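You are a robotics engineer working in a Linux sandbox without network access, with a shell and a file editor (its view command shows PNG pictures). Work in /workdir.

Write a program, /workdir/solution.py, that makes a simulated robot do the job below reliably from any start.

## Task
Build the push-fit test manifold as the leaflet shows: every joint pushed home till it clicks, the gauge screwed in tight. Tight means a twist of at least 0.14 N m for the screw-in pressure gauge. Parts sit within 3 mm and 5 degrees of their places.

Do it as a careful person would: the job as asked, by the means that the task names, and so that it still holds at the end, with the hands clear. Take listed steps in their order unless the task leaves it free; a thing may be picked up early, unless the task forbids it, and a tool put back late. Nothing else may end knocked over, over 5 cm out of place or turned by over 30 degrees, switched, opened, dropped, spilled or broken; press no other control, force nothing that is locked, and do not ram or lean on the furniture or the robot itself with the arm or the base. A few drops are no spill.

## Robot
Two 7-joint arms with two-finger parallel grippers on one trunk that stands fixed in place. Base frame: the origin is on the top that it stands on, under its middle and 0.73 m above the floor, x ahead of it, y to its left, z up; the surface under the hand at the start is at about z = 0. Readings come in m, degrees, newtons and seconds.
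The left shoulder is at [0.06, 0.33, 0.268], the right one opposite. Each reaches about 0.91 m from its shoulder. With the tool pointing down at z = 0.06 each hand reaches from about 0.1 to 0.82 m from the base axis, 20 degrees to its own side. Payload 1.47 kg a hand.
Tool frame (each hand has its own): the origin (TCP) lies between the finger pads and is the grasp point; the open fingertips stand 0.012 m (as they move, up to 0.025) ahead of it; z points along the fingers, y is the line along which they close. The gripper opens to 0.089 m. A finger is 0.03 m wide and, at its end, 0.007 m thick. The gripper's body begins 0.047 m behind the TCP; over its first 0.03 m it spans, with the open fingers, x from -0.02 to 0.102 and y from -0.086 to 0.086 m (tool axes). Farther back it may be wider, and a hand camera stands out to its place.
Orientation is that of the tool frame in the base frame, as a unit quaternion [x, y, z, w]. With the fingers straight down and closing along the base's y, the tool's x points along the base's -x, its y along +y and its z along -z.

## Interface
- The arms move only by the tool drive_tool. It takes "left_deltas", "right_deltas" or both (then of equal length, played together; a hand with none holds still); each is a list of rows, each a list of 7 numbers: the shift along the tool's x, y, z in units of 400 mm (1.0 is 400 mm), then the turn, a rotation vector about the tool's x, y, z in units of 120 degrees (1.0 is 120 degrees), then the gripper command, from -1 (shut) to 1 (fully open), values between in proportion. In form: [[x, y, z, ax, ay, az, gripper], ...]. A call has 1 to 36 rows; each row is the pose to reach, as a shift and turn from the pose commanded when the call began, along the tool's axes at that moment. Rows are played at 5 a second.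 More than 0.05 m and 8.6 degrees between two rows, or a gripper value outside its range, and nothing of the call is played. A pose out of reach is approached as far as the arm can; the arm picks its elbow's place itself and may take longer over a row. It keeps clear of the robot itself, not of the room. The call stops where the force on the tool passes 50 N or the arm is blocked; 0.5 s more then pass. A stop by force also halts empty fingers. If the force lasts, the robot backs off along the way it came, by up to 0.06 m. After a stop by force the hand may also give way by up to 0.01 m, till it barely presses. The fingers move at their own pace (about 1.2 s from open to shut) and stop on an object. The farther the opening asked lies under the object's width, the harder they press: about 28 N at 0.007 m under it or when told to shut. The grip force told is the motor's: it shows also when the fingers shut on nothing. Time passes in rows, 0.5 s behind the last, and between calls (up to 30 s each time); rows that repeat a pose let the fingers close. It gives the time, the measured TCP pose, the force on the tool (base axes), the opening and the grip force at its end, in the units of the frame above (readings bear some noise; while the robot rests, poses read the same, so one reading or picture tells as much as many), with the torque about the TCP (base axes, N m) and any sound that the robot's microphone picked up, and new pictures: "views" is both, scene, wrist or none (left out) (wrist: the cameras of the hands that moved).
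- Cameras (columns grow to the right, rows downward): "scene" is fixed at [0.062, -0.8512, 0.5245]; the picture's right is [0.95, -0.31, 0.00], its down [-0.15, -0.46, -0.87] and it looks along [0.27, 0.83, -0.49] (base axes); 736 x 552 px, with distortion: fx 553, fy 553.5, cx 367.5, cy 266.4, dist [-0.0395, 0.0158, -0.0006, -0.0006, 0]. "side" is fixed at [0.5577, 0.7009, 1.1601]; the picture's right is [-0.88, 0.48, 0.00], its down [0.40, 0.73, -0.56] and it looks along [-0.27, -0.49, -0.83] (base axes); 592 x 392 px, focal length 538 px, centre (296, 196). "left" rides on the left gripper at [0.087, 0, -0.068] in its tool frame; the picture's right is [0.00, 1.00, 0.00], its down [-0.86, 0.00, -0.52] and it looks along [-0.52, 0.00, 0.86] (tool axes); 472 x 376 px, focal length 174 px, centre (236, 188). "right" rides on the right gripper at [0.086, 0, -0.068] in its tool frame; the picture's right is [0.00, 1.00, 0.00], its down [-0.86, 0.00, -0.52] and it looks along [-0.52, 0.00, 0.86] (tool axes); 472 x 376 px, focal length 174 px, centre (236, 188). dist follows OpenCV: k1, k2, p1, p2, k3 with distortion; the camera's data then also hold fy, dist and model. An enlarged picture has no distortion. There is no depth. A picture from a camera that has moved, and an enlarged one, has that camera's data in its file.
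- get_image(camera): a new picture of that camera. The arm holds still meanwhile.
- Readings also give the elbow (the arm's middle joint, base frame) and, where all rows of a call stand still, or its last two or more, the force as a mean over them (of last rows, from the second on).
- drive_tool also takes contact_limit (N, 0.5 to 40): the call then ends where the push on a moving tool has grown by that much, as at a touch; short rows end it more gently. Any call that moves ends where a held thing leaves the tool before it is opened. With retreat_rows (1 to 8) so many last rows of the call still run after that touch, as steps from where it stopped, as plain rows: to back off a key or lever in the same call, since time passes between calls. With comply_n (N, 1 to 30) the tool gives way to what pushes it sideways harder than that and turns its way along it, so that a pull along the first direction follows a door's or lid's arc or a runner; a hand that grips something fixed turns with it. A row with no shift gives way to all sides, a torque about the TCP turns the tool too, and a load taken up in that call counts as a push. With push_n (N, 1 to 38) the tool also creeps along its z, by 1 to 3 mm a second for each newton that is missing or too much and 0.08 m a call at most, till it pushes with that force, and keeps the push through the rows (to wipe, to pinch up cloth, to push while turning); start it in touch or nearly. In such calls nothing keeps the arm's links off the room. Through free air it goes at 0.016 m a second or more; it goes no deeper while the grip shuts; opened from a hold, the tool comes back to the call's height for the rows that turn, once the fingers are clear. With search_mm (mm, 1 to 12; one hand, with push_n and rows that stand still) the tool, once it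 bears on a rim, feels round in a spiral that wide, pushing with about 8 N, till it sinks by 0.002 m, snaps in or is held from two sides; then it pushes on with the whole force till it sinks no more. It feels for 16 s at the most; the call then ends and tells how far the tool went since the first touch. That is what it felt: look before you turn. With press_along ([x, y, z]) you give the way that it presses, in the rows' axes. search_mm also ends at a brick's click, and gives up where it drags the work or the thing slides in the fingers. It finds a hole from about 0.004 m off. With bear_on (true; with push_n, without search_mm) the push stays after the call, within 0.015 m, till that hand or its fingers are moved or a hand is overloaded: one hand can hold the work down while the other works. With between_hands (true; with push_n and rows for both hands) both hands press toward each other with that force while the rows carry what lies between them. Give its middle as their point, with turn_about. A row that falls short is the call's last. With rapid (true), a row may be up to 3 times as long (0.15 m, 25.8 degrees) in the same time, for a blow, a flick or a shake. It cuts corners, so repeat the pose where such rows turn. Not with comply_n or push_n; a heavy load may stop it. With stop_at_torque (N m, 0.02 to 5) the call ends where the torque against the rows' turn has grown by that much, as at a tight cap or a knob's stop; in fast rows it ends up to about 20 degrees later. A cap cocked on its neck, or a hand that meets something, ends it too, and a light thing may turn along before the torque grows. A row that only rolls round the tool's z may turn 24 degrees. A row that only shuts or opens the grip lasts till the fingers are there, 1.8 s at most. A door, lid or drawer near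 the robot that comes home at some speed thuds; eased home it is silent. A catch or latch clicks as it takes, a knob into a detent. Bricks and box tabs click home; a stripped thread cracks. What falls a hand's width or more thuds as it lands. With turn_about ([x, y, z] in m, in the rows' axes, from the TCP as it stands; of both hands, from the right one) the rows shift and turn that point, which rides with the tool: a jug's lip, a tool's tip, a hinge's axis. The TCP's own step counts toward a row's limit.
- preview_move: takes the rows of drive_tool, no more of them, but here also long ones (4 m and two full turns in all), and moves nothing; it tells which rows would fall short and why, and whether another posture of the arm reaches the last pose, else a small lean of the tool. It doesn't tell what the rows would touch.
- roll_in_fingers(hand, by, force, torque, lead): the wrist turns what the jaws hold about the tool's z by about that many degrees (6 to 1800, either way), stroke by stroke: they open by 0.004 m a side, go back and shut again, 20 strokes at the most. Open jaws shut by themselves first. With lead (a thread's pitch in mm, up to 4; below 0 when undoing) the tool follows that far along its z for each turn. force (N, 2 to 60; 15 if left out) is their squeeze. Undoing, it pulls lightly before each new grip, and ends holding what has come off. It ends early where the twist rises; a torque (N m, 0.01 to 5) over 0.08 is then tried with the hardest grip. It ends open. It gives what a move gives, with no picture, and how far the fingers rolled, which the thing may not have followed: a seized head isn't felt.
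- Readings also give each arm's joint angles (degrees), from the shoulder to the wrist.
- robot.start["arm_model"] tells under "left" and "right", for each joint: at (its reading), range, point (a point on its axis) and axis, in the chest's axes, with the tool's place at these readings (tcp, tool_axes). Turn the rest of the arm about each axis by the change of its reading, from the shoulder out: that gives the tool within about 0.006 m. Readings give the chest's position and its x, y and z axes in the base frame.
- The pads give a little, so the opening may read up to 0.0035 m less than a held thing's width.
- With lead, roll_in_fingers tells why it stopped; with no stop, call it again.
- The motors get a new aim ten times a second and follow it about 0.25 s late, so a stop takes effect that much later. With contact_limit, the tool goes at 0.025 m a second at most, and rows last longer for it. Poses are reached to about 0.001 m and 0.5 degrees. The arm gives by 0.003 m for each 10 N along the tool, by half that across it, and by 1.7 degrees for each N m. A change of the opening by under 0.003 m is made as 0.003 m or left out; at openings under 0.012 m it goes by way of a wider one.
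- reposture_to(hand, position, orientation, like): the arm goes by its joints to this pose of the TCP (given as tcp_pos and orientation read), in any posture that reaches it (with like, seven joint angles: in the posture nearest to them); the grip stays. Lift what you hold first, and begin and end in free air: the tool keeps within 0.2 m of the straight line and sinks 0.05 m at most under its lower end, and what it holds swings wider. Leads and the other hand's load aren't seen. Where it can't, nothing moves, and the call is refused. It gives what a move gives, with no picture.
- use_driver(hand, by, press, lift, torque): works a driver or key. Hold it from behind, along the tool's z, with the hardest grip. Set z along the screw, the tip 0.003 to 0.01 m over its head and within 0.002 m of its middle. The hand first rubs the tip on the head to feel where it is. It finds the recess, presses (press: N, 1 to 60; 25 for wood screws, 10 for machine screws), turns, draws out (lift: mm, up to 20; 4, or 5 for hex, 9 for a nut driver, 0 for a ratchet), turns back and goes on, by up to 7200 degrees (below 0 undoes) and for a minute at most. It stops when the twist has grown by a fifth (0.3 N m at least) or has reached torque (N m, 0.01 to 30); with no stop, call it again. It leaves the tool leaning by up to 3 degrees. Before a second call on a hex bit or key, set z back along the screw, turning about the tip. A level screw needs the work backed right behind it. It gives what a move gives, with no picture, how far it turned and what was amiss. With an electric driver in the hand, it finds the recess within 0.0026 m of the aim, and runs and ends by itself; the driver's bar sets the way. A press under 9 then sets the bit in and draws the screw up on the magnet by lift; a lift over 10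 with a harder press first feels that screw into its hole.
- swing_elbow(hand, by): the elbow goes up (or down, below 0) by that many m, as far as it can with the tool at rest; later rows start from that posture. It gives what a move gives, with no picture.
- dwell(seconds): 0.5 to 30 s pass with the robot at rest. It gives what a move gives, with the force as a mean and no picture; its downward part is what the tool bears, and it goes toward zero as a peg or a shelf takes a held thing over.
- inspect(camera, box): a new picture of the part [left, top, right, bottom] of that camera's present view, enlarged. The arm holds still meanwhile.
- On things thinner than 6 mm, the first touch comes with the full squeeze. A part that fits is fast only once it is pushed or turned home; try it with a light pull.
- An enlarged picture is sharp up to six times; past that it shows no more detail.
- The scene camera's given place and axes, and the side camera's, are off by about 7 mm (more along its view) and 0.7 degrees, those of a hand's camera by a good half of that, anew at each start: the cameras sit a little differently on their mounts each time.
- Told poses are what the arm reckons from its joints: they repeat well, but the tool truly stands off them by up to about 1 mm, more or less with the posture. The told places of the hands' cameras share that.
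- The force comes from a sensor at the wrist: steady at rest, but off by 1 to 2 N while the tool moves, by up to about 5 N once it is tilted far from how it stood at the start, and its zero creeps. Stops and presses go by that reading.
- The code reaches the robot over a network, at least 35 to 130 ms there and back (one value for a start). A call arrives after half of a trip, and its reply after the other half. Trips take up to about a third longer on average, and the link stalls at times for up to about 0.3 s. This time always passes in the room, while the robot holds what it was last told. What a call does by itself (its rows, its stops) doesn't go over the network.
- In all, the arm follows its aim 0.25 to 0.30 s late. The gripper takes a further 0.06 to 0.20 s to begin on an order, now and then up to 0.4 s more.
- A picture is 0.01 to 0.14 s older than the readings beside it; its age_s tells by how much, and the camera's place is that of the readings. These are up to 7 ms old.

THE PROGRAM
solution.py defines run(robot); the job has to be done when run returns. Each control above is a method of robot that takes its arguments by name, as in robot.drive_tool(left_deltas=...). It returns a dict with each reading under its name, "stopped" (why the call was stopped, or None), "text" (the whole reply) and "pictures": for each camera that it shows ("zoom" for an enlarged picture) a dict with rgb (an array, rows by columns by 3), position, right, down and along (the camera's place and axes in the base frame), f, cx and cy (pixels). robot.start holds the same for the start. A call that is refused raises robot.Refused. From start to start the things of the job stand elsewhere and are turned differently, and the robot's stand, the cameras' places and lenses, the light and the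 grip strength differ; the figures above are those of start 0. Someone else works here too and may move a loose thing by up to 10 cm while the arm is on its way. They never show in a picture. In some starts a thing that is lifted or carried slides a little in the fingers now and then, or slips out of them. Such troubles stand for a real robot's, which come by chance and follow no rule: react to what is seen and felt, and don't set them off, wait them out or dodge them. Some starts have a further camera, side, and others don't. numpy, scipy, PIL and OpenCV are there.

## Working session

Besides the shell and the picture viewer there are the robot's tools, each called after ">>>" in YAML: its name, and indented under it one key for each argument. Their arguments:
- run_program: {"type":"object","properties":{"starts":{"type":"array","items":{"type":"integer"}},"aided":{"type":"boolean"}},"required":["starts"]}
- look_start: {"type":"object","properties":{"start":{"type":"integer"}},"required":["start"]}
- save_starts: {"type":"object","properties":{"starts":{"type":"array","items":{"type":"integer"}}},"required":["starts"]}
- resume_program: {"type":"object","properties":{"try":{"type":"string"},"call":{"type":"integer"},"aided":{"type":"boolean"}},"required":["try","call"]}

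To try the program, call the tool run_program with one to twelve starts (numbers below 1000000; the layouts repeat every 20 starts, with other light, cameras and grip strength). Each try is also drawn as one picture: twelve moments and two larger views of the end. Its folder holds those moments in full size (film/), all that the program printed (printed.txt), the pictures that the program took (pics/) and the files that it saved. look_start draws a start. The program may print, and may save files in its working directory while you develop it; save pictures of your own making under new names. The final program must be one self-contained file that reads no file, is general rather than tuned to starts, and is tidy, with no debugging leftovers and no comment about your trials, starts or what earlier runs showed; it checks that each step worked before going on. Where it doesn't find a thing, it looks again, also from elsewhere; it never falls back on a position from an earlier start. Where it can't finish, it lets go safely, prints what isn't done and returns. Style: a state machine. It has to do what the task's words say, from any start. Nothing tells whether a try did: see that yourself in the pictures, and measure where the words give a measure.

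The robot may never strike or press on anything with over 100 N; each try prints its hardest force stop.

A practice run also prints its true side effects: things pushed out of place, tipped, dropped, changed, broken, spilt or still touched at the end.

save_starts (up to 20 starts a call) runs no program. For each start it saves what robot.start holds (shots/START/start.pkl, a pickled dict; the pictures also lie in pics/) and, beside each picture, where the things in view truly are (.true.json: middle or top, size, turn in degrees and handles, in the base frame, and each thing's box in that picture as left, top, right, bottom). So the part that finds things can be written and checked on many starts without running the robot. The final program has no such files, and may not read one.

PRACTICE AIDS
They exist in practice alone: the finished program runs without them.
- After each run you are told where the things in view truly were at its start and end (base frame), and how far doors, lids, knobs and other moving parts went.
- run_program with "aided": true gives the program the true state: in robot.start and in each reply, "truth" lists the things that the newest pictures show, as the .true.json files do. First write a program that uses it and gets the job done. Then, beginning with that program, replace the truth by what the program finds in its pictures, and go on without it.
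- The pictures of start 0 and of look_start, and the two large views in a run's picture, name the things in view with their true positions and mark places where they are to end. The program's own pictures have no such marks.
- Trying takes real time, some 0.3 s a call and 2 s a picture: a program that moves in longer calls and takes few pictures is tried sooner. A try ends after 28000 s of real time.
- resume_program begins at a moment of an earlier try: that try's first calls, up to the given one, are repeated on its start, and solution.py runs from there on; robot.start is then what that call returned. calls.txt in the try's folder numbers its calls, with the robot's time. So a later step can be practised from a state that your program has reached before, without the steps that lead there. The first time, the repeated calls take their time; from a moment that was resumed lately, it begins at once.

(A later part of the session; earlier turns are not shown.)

View /workdir/view/a.png

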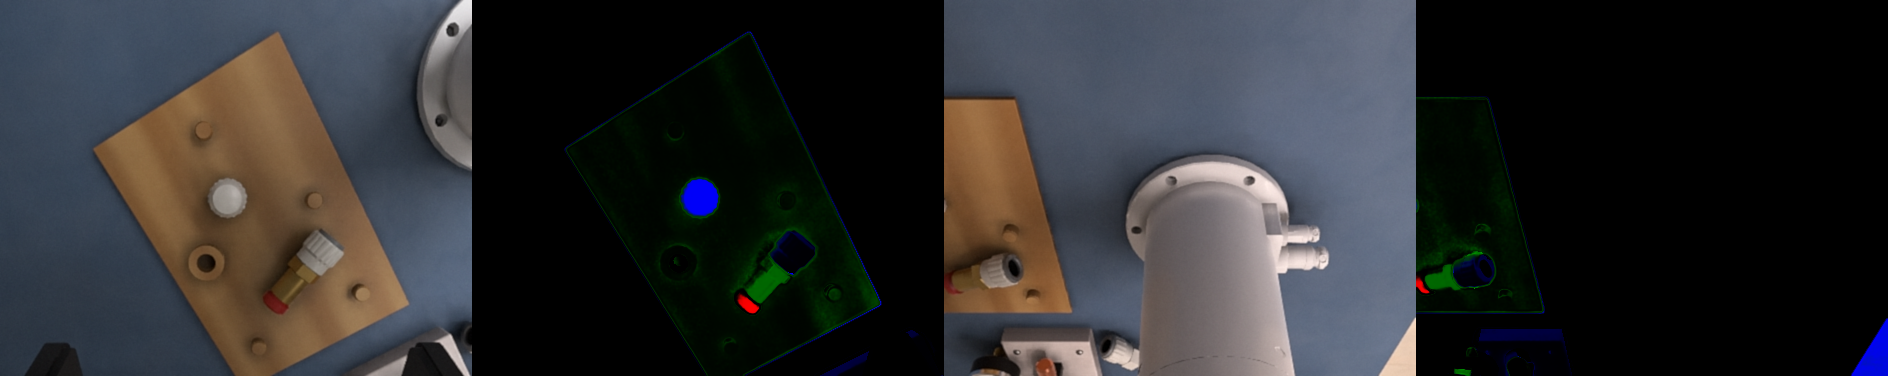

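```bash
cd /workdir; ls; wc -l src/*.py; cat src/50_bench.py
```

```text
dev
exp
pics
runs
shots
solution.py
src
start0
tools
view
   109 src/10_geometry.py
   180 src/20_shapes.py
   249 src/30_arm.py
   365 src/40_vision.py
   289 src/50_bench.py
   287 src/60_hand.py
   427 src/70_planner.py
   557 src/80_job.py
  2463 total


# ---------------------------------------------------------------------------
# The bench: where everything is believed to be, and finding it in pictures
# ---------------------------------------------------------------------------

# The leaflet's steps in their order: each part, and the tee or part that it goes into or onto.
STEPS = {'red pipe': 'red', 'blue pipe': 'blue', 'green pipe': 'green', 'gauge fitting': 'red pipe',
         'gauge': 'gauge fitting', 'relief valve': 'green pipe', 'shut-off valve': 'blue pipe',
         'yellow pipe': 'shut-off valve', 'stop end': 'yellow pipe'}
SOCKET_DEPTH, THREAD_DEPTH = 0.020, 0.011
SEARCH_ORDER = ('red pipe', 'green pipe', 'blue pipe', 'gauge', 'shut-off valve', 'relief valve', 'yellow pipe',
                'gauge fitting', 'stop end')
LIKELY, FAINT = 0.1, -0.05  # the least match scores that count as a sighting, and as worth a closer look


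def is_pipe(part):
    return part.name.endswith('pipe')


def is_gauge(part):
    return part.name == 'gauge'


def has_lever(part):
    return part.name == 'shut-off valve'


def lying(heading):
    return turn('z', heading) @ turn('y', 90)


def cues(part):
    """Colours of which the part shows one however it lies, each with the least area that counts."""
    if is_pipe(part):
        return [(part.name.split()[0], 4e-5)]
    return [('white', 1.5e-4)] + [('brass', 4e-5)] * is_gauge(part)


@dataclass
class Joint:
    """Where a part goes: the middle of the mouth it meets, and how deep the two overlap when home."""
    host: Body
    mouth: np.ndarray
    depth: float
    heading: float      # of the dots' side, which the shut-off valve's lever must face

    def place(self, height, heading=0.0):
        """The pose of an upright part whose end stands so high above the mouth."""
        return shift(*self.mouth + height * UP) @ turn('z', heading)


class Bench:
    def __init__(self):
        self.parts, self.fixtures = make_parts(), make_fixtures()
        self.extent = np.array([[-0.1, -0.6], [0.65, 0.6]])     # the table's corners, till it has been seen
        self.surveyed, self.mounted, self.last_seen = False, set(), {}

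    def known(self, *without):
        bodies = list(self.fixtures.values()) + list(self.parts.values())
        return [body for body in bodies if body.pose is not None and body not in without]

    def solids(self, *without):
        (_, right), (back, left) = self.extent / MM
        wide, tall = (-2000, 2000), (-100, 2000)
        room = [box(wide, wide, (-100, 0)), box((back, 2000), wide, tall), box((-2000, -330), wide, tall),
                box(wide, (left + 50, 2000), tall), box(wide, (-2000, right - 50), tall)]
        if not self.surveyed:
            room = [box(wide, wide, (-100, 140)), box((380, 2000), (-450, 450), (0, 265)), box((650, 2000), wide, tall)]
        return room + MAST + [solid for body in self.known(*without) for solid in body.placed_solids()]

    def joint(self, part):
        manifold, name = self.fixtures['manifold'], STEPS[part.name]
        if name in TEES:
            host, mouth = manifold, (manifold.pose @ spot(0, TEES[name], TEE_TOP))[:3, 3]
        else:
            host, below = self.parts[name], self.joint(self.parts[name])
            mouth = below.mouth + (host.length - below.depth) * UP
        return Joint(host, mouth, THREAD_DEPTH if is_gauge(part) else SOCKET_DEPTH, bearing(-manifold.pose[:3, 0]))

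    @contextmanager
    def at_turn_of(self, part):
        """The bench as it will be when the steps before this part's are done."""
        earlier = [self.parts[name] for name in list(STEPS)[len(self.mounted):list(STEPS).index(part.name)]]
        poses = [each.pose for each in earlier]
        for each in earlier:
            joint = self.joint(each)
            each.pose = joint.place(-joint.depth, joint.heading)
        try:
            yield
        finally:
            for each, pose in zip(earlier, poses):
                each.pose = pose

    def inland(self, places):
        """How far each place lies from the table's nearest edge."""
        return np.minimum(places[..., :2] - self.extent[0], self.extent[1] - places[..., :2]).min(-1)

    def on_table(self, place):
        return bool(self.inland(place) > 0)

    def over(self, name, place, border=0.0):
        """Whether the place lies over the fixture's base, widened by the border."""
        fixture = self.fixtures[name]
        if fixture.pose is None:
            return False
        base = fixture.placed_solids()[0]
        return bool((np.abs(carry(inverse(base.pose), place))[:2] < base.half[:2] + border).all())

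    def floor(self, place):
        """The height of what a thing at this place rests on."""
        for name in ('board', 'rack', 'manifold'):
            if self.over(name, place):
                base = self.fixtures[name].solids[0]
                return base.pose[2, 3] + base.half[2]
        return 0.0

    def find_table(self, views):
        places = []
        for view in views:
            coarse = (view.shares()[0][::6, ::6] > 0.8).astype(np.uint8)
            coarse &= view.tone[::6, ::6, 1] - view.tone[::6, ::6, 0] > 0.6 * (view.lens.table[1] - view.lens.table[0])
            _, labels, stats, _ = cv2.connectedComponentsWithStats(cv2.erode(coarse, np.ones((3, 3), np.uint8)))
            large = 1 + np.flatnonzero(stats[1:, cv2.CC_STAT_AREA] > 0.03 * coarse.sum())
            places += [view.at_height(6.0 * pixel[::-1], 0)[:2] for pixel in np.argwhere(np.isin(labels, large))[::5]]
        self.extent = np.percentile(places, (0.05, 99.95), axis=0) + [[-0.015], [0.015]]

    def find_fixture(self, name, views):
        """Searches the views for the fixture and fits it. Says whether it was found."""
        body, sightings = self.fixtures[name], []
        known = self.known(body)
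        for view in views:
            if name == 'leaflet':
                places = [(x, y, 0) for x in (0.38, 0.5, 0.62) for y in (-0.24, -0.12, 0, 0.12, 0.24)]
                headings, window, grain = range(-24, 25, 6), 0.07, 0.005
            else:
                cue, area, height = ('red', 6e-5, 0.05) if name == 'manifold' else ('wood', 3e-3, 0.01)
                places = [place for place in blobs(view, cue, known, area, height) if self.on_table(place)][:5]
                headings, window, grain = range(0, 180 if name == 'rack' else 360, 5), 0.045, 0.004
            for x, y, _ in places:
                guesses = [shift(x, y) @ turn('z', heading) for heading in headings]
                sightings.append(best(match(view, body, guesses, known, window, grain)) + (view,))
        if not sightings:
            return False
        score, pose, view = best(sightings)
        guesses = [pose @ turn('z', half + heading) for heading in range(-4, 5)
                   for half in ((0, 180) if name == 'board' else (0,))]
        score, pose = best(match(view, body, guesses, known, 0.015, 0.002))
        if score < LIKELY:
            return False
        body.pose = pose
        fit([(view, body)], [Unknown(body, 'pose', (8, 8, 0), (0, 0, 3), pose)], known, (5, 2.5, 1.2))
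        return True

    def stances(self, part, place, any_way):
        """The ways the part may rest with its middle over the place: those it is laid out in, or any."""
        floor, levered, stands = self.floor(place), has_lever(part), part.name in ('gauge', 'stop end')
        poses = []
        if stands or any_way:
            poses += [part.about_middle((*place[:2], floor + part.length / 2), turn('z', heading) @ turn('x', flip))
                      for flip in (0, 180)[:1 + any_way] for heading in range(0, 360, 20 if levered else 360)]
        if any_way or not stands:
            rolls = (-69, 69, -115, 115, 180)[:5 if any_way else 2] if levered else (0,)
            poses += [part.about_middle((*place[:2], floor + part.radius), lying(heading) @ turn('z', roll))
                      for heading in range(0, 360, 10) for roll in rolls]
        return poses

    def staged_stances(self, part, place):
        """The ways to set the part down on purpose."""
        poses = [shift(*place[:2])] if part.name in ('gauge', 'stop end', 'gauge fitting') else []
        return poses + [part.about_middle((*place[:2], part.radius), lying(heading)) for heading in range(0, 360, 30)]

    def sunk(self, pose):
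        """How much of a part at the pose is hidden in a hole of the rack."""
        return max(0, self.floor(pose[:3, 3]) - pose[2, 3]) if pose[2, 2] > 0.9 else 0

    def likeness(self, part, view, guesses, window, grain):
        """(score, pose) of the best guess for the part."""
        part.sunk = self.sunk(guesses[0])
        return best(match(view, part, guesses, self.known(part), window, grain))

    def resemblance(self, part, view):
        """The match score of the part just where it is believed to be."""
        return self.likeness(part, view, [part.pose], 0.001, 0.0007)[0]

    def sightings(self, part, view, any_way):
        """(score, pose, view) for each place in the view that may show the part."""
        rack, found = self.fixtures['rack'], []
        if is_pipe(part):
            for hole in RACK_HOLES:
                pose = shift(*(rack.pose @ spot(*hole, RACK_FLOOR))[:3, 3])
                if view.shows(pose[:3, 3]):
                    found.append(self.likeness(part, view, [pose], 0.004, 0.0007) + (view,))
            if not any_way and part.name != 'yellow pipe':
                return found
        window = 0.03 if part.length < 0.08 else 0.05
        for colour, least_area in cues(part):
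            for place in list(filter(self.on_table, blobs(view, colour, self.known(part), least_area, 0.02)))[:8]:
                found.append(self.likeness(part, view, self.stances(part, place, any_way), window, 0.0012) + (view,))
        return [sighting for sighting in found if self.on_table(sighting[1][:3, 3])]

    def find_part(self, part, views):
        """Searches the views for the loose part, resting as it is laid out, and fits it."""
        fitted = [(0, None, 0)]
        for score, pose, view in ranked(sighting for view in views for sighting in self.sightings(part, view, False))[:4]:
            if score > LIKELY:
                _, part.pose = self.likeness(part, view, [pose], 0.002, 0.0007)
                support = self.settle(part, view)
                fitted += [(score + support, part.pose, part.sunk)] * (support > 0.5 and score + support > 0.8)
        _, part.pose, part.sunk = best(fitted)

    def pin_down(self, part, views, place):
        """Finds the part near the place in views from two sides, however it has come to rest."""
        eyes, known, middle = np.array([view.pose[:3, 3] for view in views]), self.known(part), part.length / 2 * UP
        guesses = [part.about_middle(place, axes @ turn('z', roll))
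                   for axes in directions(220) for roll in range(0, 360, 72 if has_lever(part) else 360)]
        part.sunk, found = 0, []
        for window, grain, spread in ((0.04, 0.0015, 7), (0.008, 0.0009, 0)):
            found = []
            for results in zip(*(match(view, part, guesses, known, window, grain) for view in views)):
                scores, poses = zip(*results)
                place, miss = triangulate(eyes, np.array([carry(pose, middle) for pose in poses]))
                found.append((np.mean(scores) - 30 * miss, part.about_middle(place, frame(axes=poses[0][:3, :3]))))
            guesses = [pose @ shift(*middle) @ turn(axis, angle) @ shift(*-middle) for _, pose in ranked(found)[:8]
                       for axis, angle in (('z', 0), ('x', spread), ('x', -spread), ('y', spread), ('y', -spread),
                                           ('z', 24), ('z', -24))]
        fitted, told = [], [view.told for view in views]
        for _, part.pose in ranked(found)[:12:2]:
            part.sunk = self.sunk(part.pose)
            unknowns = [Unknown(part, 'pose', 4, (6, 6, 25), part.pose @ shift(*middle))]
            unknowns += [Unknown(view, 'told', 0.7, 0.1, view.told) for view in views]
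            support = np.mean(fit([(view, part) for view in views], unknowns, known, (2.5, 1.2, 0.6, 0.3)))
            score = np.mean([self.resemblance(part, view) for view in views])
            fitted.append((support + score, support, part.pose, part.sunk))
            for view, pose in zip(views, told):
                view.told = pose
        rating, support, part.pose, part.sunk = best(fitted)
        if self.ground(part) < -0.02 or part.middle()[2] < 0 or rating < 0.6 or support < 0.45:
            part.pose = None
        return part.pose is not None

    def confirm(self, part, view, leniency=0.0):
        """Looks for the part close to where it is believed to be, and fits it anew. Says whether it is there."""
        def rated(guesses, window, bonus):
            _, pose = self.likeness(part, view, guesses, window, 0.0009)
            _, part.pose = self.likeness(part, view, [pose], 0.002, 0.0007)
            support = self.settle(part, view)
            return support + self.resemblance(part, view) + bonus, support, part.pose, part.sunk

        roughly_known = part.name not in self.last_seen and part.sunk < 0.01
        stances = self.stances(part, part.middle(), True)
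        fitted = [rated([part.pose], 0.006, 0.05)] + ([rated(stances, 0.014, 0)] if roughly_known else [])
        rating, support, part.pose, part.sunk = best(fitted)
        if part.sunk < 0.01:
            rating, support, part.pose, part.sunk = best([best(fitted), rated([part.reversed()], 0.002, 0.02)])
        if support < 0.45 - leniency or rating < 0.4 - 3 * leniency:
            self.lose(part)
        return part.pose is not None

    def lose(self, part):
        self.last_seen[part.name], part.pose = part.middle() * (1, 1, 0), None

    def loose(self):
        return [self.parts[name] for name in SEARCH_ORDER if name not in self.mounted]

    def missing(self):
        return [part for part in self.loose() if part.pose is None]

    def ground(self, part):
        """Lets a part that seems to hover or sink in a little rest on its floor. Gives how far it hovered."""
        corners = carry(part.pose, np.vstack([piece.corners[::3] for piece in part.pieces]))
        hover = min(corner[2] - self.floor(corner) for corner in corners[np.argsort(corners[:, 2])[:40]])
        part.pose = lifted(part.pose, -hover * (abs(hover) < 0.004))
        return hover

    def settle(self, part, *views):
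        """Fits a resting part to the views. Gives the share of its outline that the first bears out."""
        middle, axis = part.middle(), part.pose[:3, 2]
        floors = [self.floor(part.point(share * part.length)) for share in (0.5, 0, 1)]
        even = floors[0] == max(floors) and abs(middle[2] - floors[0] - part.radius) < 0.003
        if even and is_pipe(part):
            part.pose = part.about_middle(middle, lying(bearing(axis)))
        self.ground(part)
        if abs(axis[2]) > 0.7:
            unknown = Unknown(part, 'pose', (4, 4, 0.3), (0.2, 0.2, 15), shift(*middle))
        else:
            tilt = 6 if not even else 0.2 if is_pipe(part) else 3
            unknown = Unknown(part, 'pose', (0.2 if even else 2, 4, 4), (8, tilt, 20), shift(*middle) @ lying(bearing(axis)))
        return fit([(view, part) for view in views], [unknown], self.known(), (2, 1, 0.5, 0.3))[0]
```

```bash
cd /workdir; cat src/40_vision.py
```

```text
# ---------------------------------------------------------------------------
# Seeing: colours, painting the shapes into a picture, matching and fitting
# ---------------------------------------------------------------------------

# Each colour's shades: mean and spread of (log red/green, log blue/green, log brightness) after white balance.
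SHADES = (('table',  (-0.18, 0.20, 4.50), (0.045, 0.045, 0.45)),
          ('white',  (0.00, 0.00, 5.10), (0.035, 0.035, 0.35)),
          ('grey',   (-0.03, 0.045, 4.60), (0.025, 0.025, 0.30)),
          ('black',  (0.00, 0.01, 3.50), (0.06, 0.06, 0.42)),
          ('wood',   (0.24, -0.37, 4.65), (0.04, 0.06, 0.32)),
          ('copper', (0.47, -0.28, 4.40), (0.09, 0.09, 0.40)),
          ('copper', (0.62, -0.60, 4.15), (0.12, 0.22, 0.30)),
          ('copper', (0.26, -0.15, 5.10), (0.10, 0.07, 0.25)),
          ('brass',  (0.17, -0.52, 4.30), (0.05, 0.09, 0.40)),
          ('brass',  (0.10, -0.40, 5.10), (0.04, 0.12, 0.25)),
          ('red',    (1.02, -0.03, 4.20), (0.17, 0.08, 0.35)),
          ('green',  (-0.53, -0.50, 4.10), (0.15, 0.14, 0.40)),
          ('blue',   (-0.34, 0.53, 4.30), (0.09, 0.09, 0.40)),
          ('blue',   (-0.08, 0.38, 4.10), (0.10, 0.09, 0.30)),
          ('yellow', (0.16, -1.20, 4.60), (0.05, 0.28, 0.40)),
          ('bore',   (0.90, -0.08, 2.70), (0.30, 0.14, 0.35)),
          ('bore',   (0.35, -0.42, 3.25), (0.08, 0.10, 0.40)))
NAMES = list(dict.fromkeys(name for name, _, _ in SHADES)) + ['chrome', 'hidden']
AKIN = {'table': {'black': 0.7, 'grey': 0.7}, 'white': {'grey': 0.7}, 'grey': {'white': 0.5, 'black': 0.5},
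        'black': {'grey': 0.3, 'bore': 0.7}, 'wood': {'brass': 0.6, 'copper': 0.3, 'bore': 0.5},
        'copper': {'wood': 0.25, 'red': 0.3, 'white': 0.2}, 'brass': {'yellow': 0.7, 'wood': 0.6},
        'yellow': {'brass': 0.5}, 'blue': {'table': 0.15}, 'bore': {'black': 0.9, 'copper': 0.4, 'red': 0.6},
        'chrome': {'white': 0.9, 'grey': 0.9, 'black': 0.9, 'table': 0.4, 'wood': 0.4}}
KINSHIP = np.float32([[name == other or AKIN.get(name, {}).get(other, 0) for other in NAMES] for name in NAMES])


def tones(rgb):
    """(log red/green, log blue/green, log brightness) of each pixel."""
    red, green, blue = cv2.split(np.log(np.asarray(rgb, np.float32) + 8))
    return cv2.merge([red - green, blue - green, (red + green + blue) / 3])


@dataclass
class Lens:
    """What has been learned about one camera."""
    correction: np.ndarray = field(default_factory=lambda: np.eye(4))
    white: np.ndarray = field(default_factory=lambda: np.zeros(3, np.float32))
    table: np.ndarray = field(default_factory=lambda: np.array(SHADES[0][1]))

    def balance(self, rgb, pixels):
        """From the pixels of a wide picture that show the bench: white is its pale things, the table the rest."""
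        seen = tones(cv2.blur(rgb, (3, 3)))
        middle = seen.shape[1] // 2
        housing = np.median(seen[-30:-4, middle - 45:middle + 45], axis=(0, 1))
        bench = seen[pixels[:, 1], pixels[:, 0]]
        tinted = bench[np.linalg.norm(bench[:, :2] - housing[:2], axis=1) > 0.12]
        trials = tinted[::1 + len(tinted) // 200]
        alike = np.linalg.norm(tinted[:, :2] - trials[:, None, :2], axis=-1) < 0.07
        table = np.median(tinted[alike[alike.sum(1).argmax()]], 0)
        pale = bench[(np.linalg.norm(bench[:, :2] - housing[:2], axis=1) < 0.12) & (bench[:, 2] > table[2] + 0.35)]
        self.white[:2] = (np.median(pale, 0) if len(pale) > 200 else housing)[:2]
        self.table[:2] = (table - self.white)[:2]


class View:
    """A picture with its camera. Pixel coordinates count from the first pixel's middle."""

    def __init__(self, tone, told, lens, focal, centre, scenery=(), swivel=np.eye(4)):
        self.tone, self.told, self.lens, self.swivel = tone, told, lens, swivel
        self.focal, self.centre, self.scenery = focal, np.asarray(centre, float), list(scenery)
        self._shares = None

    @classmethod
    def of(cls, picture, lens, scenery=()):
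        told = frame(picture['position'], np.transpose([picture[axis] for axis in ('right', 'down', 'along')]))
        return cls(tones(picture['rgb']) - lens.white, told, lens, picture['f'],
                   (picture['cx'] - 0.5, picture['cy'] - 0.5), scenery)

    @property
    def pose(self):
        return self.told @ self.lens.correction @ self.swivel

    @property
    def size(self):
        return np.array(self.tone.shape[1::-1])

    def project(self, points):
        local = carry(inverse(self.pose), points)
        return self.centre + self.focal * local[..., :2] / np.maximum(local[..., 2:], 1e-3)

    def shows(self, point, border=0):
        pixel = self.project(point)
        return bool(((pixel >= border) & (pixel < self.size - border)).all())

    def at_height(self, pixel, height):
        """Where the pixel's ray meets the level plane."""
        pose = self.pose
        ray = pose[:3, :3] @ np.r_[(pixel - self.centre) / self.focal, 1]
        return pose[:3, 3] + ray * (height - pose[2, 3]) / min(ray[2], -0.05)

    def grain(self, point):
        """Metres per pixel at the point."""
        return carry(inverse(self.pose), point)[2] / self.focal

    def facing(self, point, half, grain):
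        """The part of this view round a point, as a camera turned toward it would show it."""
        toward = carry(inverse(self.told @ self.lens.correction), point)
        right = unit(np.cross((0, 1, 0), toward))
        swivel = frame(axes=np.transpose([right, np.cross(unit(toward), right), unit(toward)]))
        focal, middle = np.linalg.norm(toward) / grain, int(half / grain)
        inner = np.array([[self.focal, 0, self.centre[0]], [0, self.focal, self.centre[1]], [0, 0, 1]])
        outer = np.array([[focal, 0, middle], [0, focal, middle], [0, 0, 1]])
        warp = inner @ (inverse(self.swivel) @ swivel)[:3, :3] @ np.linalg.inv(outer)
        blur = max(1, int(round(grain / self.grain(point))))
        tone = cv2.warpPerspective(cv2.blur(self.tone, (blur | 1, blur | 1)), warp, (2 * middle + 1,) * 2,
                                   flags=cv2.INTER_LINEAR | cv2.WARP_INVERSE_MAP, borderValue=(0, 0, -9))
        return View(tone, self.told, self.lens, focal, (middle, middle), self.scenery, swivel)

    def valid(self):
        return self.tone[..., 2] > 1.5

    def shares(self):
        """For each of NAMES, how well each pixel passes for that colour, from 0 to 1."""
        if self._shares is None:
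            smooth = cv2.GaussianBlur(self.tone, (0, 0), 0.7)
            odds = np.zeros((len(NAMES), *smooth.shape[:2]), np.float32)
            for name, mean, spread in SHADES:
                apart = (smooth - np.float32(self.lens.table if name == 'table' else mean)) / np.float32(spread)
                odds[NAMES.index(name)] += (1 + (apart * apart).sum(-1) / 6) ** -4.5 / float(np.prod(spread)) ** 0.7
            odds /= odds.sum(0) + 0.02
            self._shares = np.tensordot(KINSHIP, odds, 1)
        return self._shares


def paint(view, bodies):
    """Paints the bodies from far to near. Gives each pixel's index into the strokes (-1: none), and the
    strokes as (body, piece, the outline's corners in the body's frame, the same in pixels)."""
    camera, strokes = inverse(view.pose), []
    for body in bodies:
        to_camera = camera @ body.pose
        for piece in body.pieces:
            corners = np.maximum(piece.corners, (-1, -1, body.sunk)) if body.sunk else piece.corners
            local = carry(to_camera, corners)
            ahead = local[:, 2] > 0.01
            if not ahead.any():
                continue
            distance = np.linalg.norm(local.mean(0))
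            if not ahead.all():
                front, back = local[ahead, None], local[None, ~ahead]
                cuts = front + (back - front) * (front[..., 2:] - 0.01) / (front[..., 2:] - back[..., 2:])
                local = np.vstack([local[ahead], cuts.reshape(-1, 3)])
                corners = carry(inverse(to_camera), local)
            pixels = view.centre + view.focal * local[:, :2] / local[:, 2:]
            if (pixels.max(0) < 0).any() or (pixels.min(0) > view.size).any():
                continue
            hull = cv2.convexHull(pixels.astype(np.float32), returnPoints=False)[:, 0]
            strokes.append(((body.front, piece.layer, -distance), (body, piece, corners[hull], pixels[hull])))
    strokes = [stroke for _, stroke in sorted(strokes, key=lambda entry: entry[0])]
    canvas = np.full(view.tone.shape[:2], -1, np.int16)
    for index, (_, _, _, pixels) in enumerate(strokes):
        cv2.fillConvexPoly(canvas, np.round(np.clip(pixels, -3e4, 3e4) * 8).astype(np.int32), index, shift=3)
    return canvas, strokes


def colour_numbers(strokes):
    """Each stroke's place in NAMES; the last entry stands for the bare table."""
    return np.array([NAMES.index(piece.colour) for _, piece, _, _ in strokes] + [0])


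def unexplained(view, known, slack):
    """How far each pixel differs from what the known bodies, give or take the slack in pixels, would show.
    Also: which pixels can be seen at all."""
    canvas, strokes = paint(view, list(known) + view.scenery)
    expected, shares = colour_numbers(strokes)[canvas], view.shares()
    disc = cv2.getStructuringElement(cv2.MORPH_ELLIPSE, (2 * max(1, int(round(slack))) + 1,) * 2)
    explained = np.zeros(canvas.shape, np.float32)
    for number in np.unique(expected):
        nearby = cv2.dilate((expected == number).astype(np.uint8), disc)
        explained += nearby * (1 if NAMES[number] == 'hidden' else shares[number])
    covered = np.array([body.front > 0 for body, _, _, _ in strokes] + [False])[canvas]
    visible = view.valid() & ~covered & (expected != NAMES.index('hidden'))
    return np.clip(1 - explained, 0, 1) * visible, visible


def blobs(view, colour, known, least_area, height):
    """Places at the given height where a patch of the colour shows that the known bodies do not explain."""
    middle = view.at_height(view.size / 2, height)
    strange, _ = unexplained(view, known, 0.003 / view.grain(middle))
    mask = (strange * view.shares()[NAMES.index(colour)] > 0.4).astype(np.uint8)
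    mask = cv2.morphologyEx(mask, cv2.MORPH_OPEN, np.ones((3, 3), np.uint8))
    _, _, stats, centres = cv2.connectedComponentsWithStats(mask)
    found = []
    for area, centre in zip(stats[1:, cv2.CC_STAT_AREA], centres[1:]):
        place = view.at_height(centre, height)
        if area * view.grain(place) ** 2 > least_area:
            found.append((area * view.grain(place) ** 2, place))
    return [place for _, place in ranked(found)]


def match(view, body, guesses, known, window, grain):
    """Slides each guessed pose of the body over the view by up to the window.
    Gives (score, pose) for each guess; a score of 1 is a perfect likeness."""
    corners = np.vstack([piece.corners for piece in body.pieces if piece.colour != 'hidden'])
    local_middle = (corners.min(0) + corners.max(0)) / 2
    middles = np.array([carry(guess, local_middle) for guess in guesses])
    half = np.linalg.norm(corners - local_middle, axis=1).max() + np.ptp(middles, axis=0).max() + 5 * grain
    wide = view.facing(middles.mean(0), half + window, grain)
    steps = int(window / grain)
    inner = wide.tone[steps:wide.size[1] - steps, steps:wide.size[0] - steps]
    narrow = View(inner, wide.told, wide.lens, wide.focal, wide.centre - steps, swivel=wide.swivel)
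    strange, visible = unexplained(wide, known, max(1.0, 0.002 / grain))
    shares = wide.shares()
    own = sorted({NAMES.index(piece.colour) for piece in body.pieces} - {NAMES.index('hidden')})
    gains = {number: (shares[number] * (1.2 + 0.8 * strange) - 1) * visible for number in own}
    alike = sum(shares[number] for number in own if NAMES[number] not in ('black', 'chrome', 'bore'))
    overflow = -np.clip(alike, 0.4, 1) * strange
    results = []
    for guess, middle in zip(guesses, middles):
        canvas, strokes = paint(narrow, [Body(body.name, body.pieces, [], pose=guess, sunk=body.sunk)])
        painted = np.where(canvas >= 0, colour_numbers(strokes)[canvas], -1)
        shown = ((painted >= 0) & (painted != NAMES.index('hidden'))).astype(np.uint8)
        rim = cv2.dilate(shown, np.ones((9, 9), np.uint8)) * (1 - cv2.dilate((canvas >= 0).astype(np.uint8), None))
        total, weights = 1.5 * likeness(overflow, rim), 0
        scores = 0
        for number in own:
            area = painted == number
            if area.any():
                weights += np.sqrt(area.sum())
                scores = scores + np.sqrt(area.sum()) * likeness(gains[number], area)
        total = total + scores / max(weights, 1)
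        row, column = np.unravel_index(total.argmax(), total.shape)
        moved = wide.at_height(wide.project(middle) + (column - steps, row - steps), middle[2]) - middle
        results.append((float(total.max()), shift(*moved) @ guess))
    return results


def best(entries):
    """The entry with the highest score, which comes first in each."""
    return max(entries, key=lambda entry: entry[0])


def ranked(entries):
    return sorted(entries, key=lambda entry: -entry[0])


def likeness(gain, area):
    """The mean gain under the area, for each way of laying the area on it."""
    return cv2.matchTemplate(np.float32(gain), np.float32(area), cv2.TM_CCORR) / max(area.sum(), 1)


class Outline:
    """Points on a body's visible edges in one view, and the edges that the picture has across each."""

    def __init__(self, view, body, others, reach):
        self.view, self.body = view, body
        canvas, strokes = paint(view, [body] + [other for other in others if other is not body] + view.scenery)
        numbers = colour_numbers(strokes)
        points, normals, owners = [np.zeros((0, 3))], [np.zeros((0, 2))], [np.zeros(0, int)]
        for index, (owner, piece, corners, pixels) in enumerate(strokes):
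            if owner is not body or piece.colour == 'hidden' or len(pixels) < 3:
                continue
            sides = np.roll(pixels, -1, 0) - pixels
            lengths = np.linalg.norm(sides, axis=1)
            ends = np.cumsum(lengths)
            along = np.arange(1.0, ends[-1], max(3.0, ends[-1] / 250))
            side = np.searchsorted(ends, along)
            share = (1 - (ends[side] - along) / lengths[side])[:, None]
            points.append(corners[side] + share * (np.roll(corners, -1, 0) - corners)[side])
            normals.append(unit(sides[side]) @ [[0, -1], [1, 0]])
            owners.append(np.full(len(side), index))
        points, normals, owners = np.vstack(points), np.vstack(normals), np.concatenate(owners)
        pixels = view.project(carry(body.pose, points))
        inside = ((pixels > 4) & (pixels < view.size - 5)).all(1)
        if body.sunk:       # the line where it enters a hole is no edge of its own
            inside &= points[:, 2] > body.sunk + 0.5 * MM
        points, normals, owners, pixels = points[inside], normals[inside], owners[inside], pixels[inside]
        within, beyond = (canvas[tuple(np.round(pixels + offset * normals).astype(int).T[::-1])] for offset in (-1.3, 2.2))
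        same_body = np.array([owner is body for owner, _, _, _ in strokes] + [False])[beyond]
        keep = (within == owners) & (beyond < owners) & ~(same_body & (numbers[beyond] == numbers[owners]))
        keep &= view.valid()[tuple(np.round(pixels).astype(int).T[::-1])]
        self.points, self.normals, self.pixels, self.start = points[keep], normals[keep], pixels[keep], body.pose
        self.outer, self.swell = ~same_body[keep], 0.0      # blur and shading make a body look thicker or thinner
        self.coaxial = np.array([piece.coaxial for _, piece, _, _ in strokes], bool)[owners[keep], None]
        self.grain = view.grain(carry(body.pose, self.points).mean(0)) if keep.any() else 1.0
        self.offsets, self.evidence = self.edges(numbers[owners[keep]], numbers[beyond[keep]], reach)

    def edges(self, colours, backgrounds, reach):
        """Along each normal: where the picture changes, and how much that looks like the change expected."""
        reach = int(reach / self.grain) + 4
        steps = np.arange(-reach - 3, reach + 4, dtype=np.float32)
        if not len(colours):
            return np.zeros((0, 1)), np.zeros((0, 1))
        lines = self.pixels[:, None] + steps[:, None] * self.normals[:, None]
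        across = self.normals[:, None] @ [[0, 1], [-1, 0]]

        def sample(image, rows=slice(None)):
            return sum(cv2.remap(image, np.float32(lines[rows] + side * across[rows]), None, cv2.INTER_LINEAR,
                                 borderMode=cv2.BORDER_REPLICATE) for side in (-1.2, 0, 1.2)) / 3

        tone = sample(self.view.tone)
        level = np.exp(tone[..., 2:] - 4.6)
        values = np.concatenate([1.5 * tone[..., :2] * level, level], -1)
        change = np.linalg.norm(values[:, 2:] - values[:, :-2], axis=-1) / 2
        before, here, after = change[:, 1:-3], change[:, 2:-2], change[:, 3:-1]
        peak = (here > before) & (here >= after) & (tone[:, 3:-3, 2] > 1.5)
        offsets = steps[3:-3] + np.where(peak, 0.5 * (after - before) / np.maximum(2 * here - before - after, 1e-6), 0)
        own, behind = np.zeros((2,) + tone.shape[:2])
        for share, numbers in ((own, colours), (behind, backgrounds)):
            for number in np.unique(numbers):
                share[numbers == number] = sample(self.view.shares()[number], numbers == number)
        ending = own[:, 1:-5] * (1 - own[:, 5:-1]) * (0.4 + 0.6 * behind[:, 5:-1])
        return offsets, peak * here ** 2 / (here ** 2 + 0.03 ** 2) * (0.15 + 0.85 * ending)

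    def travel(self):
        """How far each point has gone along its normal, in pixels, since the outline was taken."""
        pose = self.body.pose
        points = np.where(self.coaxial, carry(rolled_like(pose, self.start), self.points), carry(pose, self.points))
        return ((self.view.project(points) - self.pixels) * self.normals).sum(1) + self.outer * self.swell / self.grain

    def pull(self, width):
        """For each point the way to the edges within about the width, in metres, and how sure that is."""
        apart = (self.offsets - self.travel()[:, None]) * self.grain
        weights = self.evidence * np.exp(-0.5 * (apart / max(width, 0.7 * self.grain)) ** 2)
        total = weights.sum(1)
        return (weights * apart).sum(1) / np.maximum(total, 1e-9), total / (total + 0.12)


class Unknown:
    """A pose to be fitted: it may shift (mm) and turn (degrees) by about the given amounts in the anchor's axes.
    The roll about the anchor's z comes first, so that it tilts nothing."""

    def __init__(self, owner, attribute, shifts, turns, anchor=np.eye(4)):
        self.owner, self.attribute, self.anchor = owner, attribute, anchor
        self.base = inverse(anchor) @ getattr(owner, attribute)
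        self.spread = np.r_[np.broadcast_to(shifts, 3) * MM, np.radians(np.broadcast_to(turns, 3))]

    def put(self, amounts):
        *change, roll = amounts * self.spread
        change = nudge([*change, 0]) @ nudge([0, 0, 0, 0, 0, roll])
        setattr(self.owner, self.attribute, self.anchor @ change @ self.base)


def fit(pairs, unknowns, others, widths):
    """Moves the unknowns till the bodies' edges lie on those in the views; pairs are (view, body).
    The widths (mm) narrow the search step by step. Gives each pair's share of edge points that found an edge."""
    amounts = np.zeros(6 * len(unknowns) + len(pairs))

    def travel(values):
        for unknown, row in zip(unknowns, values[len(pairs):].reshape(-1, 6)):
            unknown.put(row)
        for outline, value in zip(outlines, values):
            outline.swell = value * max(0.1 * MM, 0.5 * outline.grain)
        return np.concatenate([outline.travel() * outline.grain for outline in outlines])

    for width in np.multiply(widths, MM):
        outlines = [Outline(view, body, others, 2.5 * width) for view, body in pairs]
        slopes = np.array([travel(amounts + 0.01 * probe) for probe in np.eye(len(amounts))])
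        slopes = (slopes - travel(amounts)) / 0.01
        # Neighbouring edge points err alike, so each outline counts as a few dozen measurements.
        trust = np.concatenate([np.full(len(outline.points), 30 / max(len(outline.points), 60)
                                        / max(0.25 * width, 0.6 * outline.grain, 0.15 * MM) ** 2)
                                for outline in outlines])
        for _ in range(6):
            ways, sure = (np.concatenate(parts) for parts in zip(*(outline.pull(width) for outline in outlines)))
            weighted = slopes * (sure * trust)
            amounts = amounts + np.linalg.solve(weighted @ slopes.T + np.eye(len(amounts)), weighted @ ways - amounts)
            travel(amounts)
    return [float(outline.pull(0.35 * MM)[1].sum() / max(len(outline.points), 20)) for outline in outlines]
```

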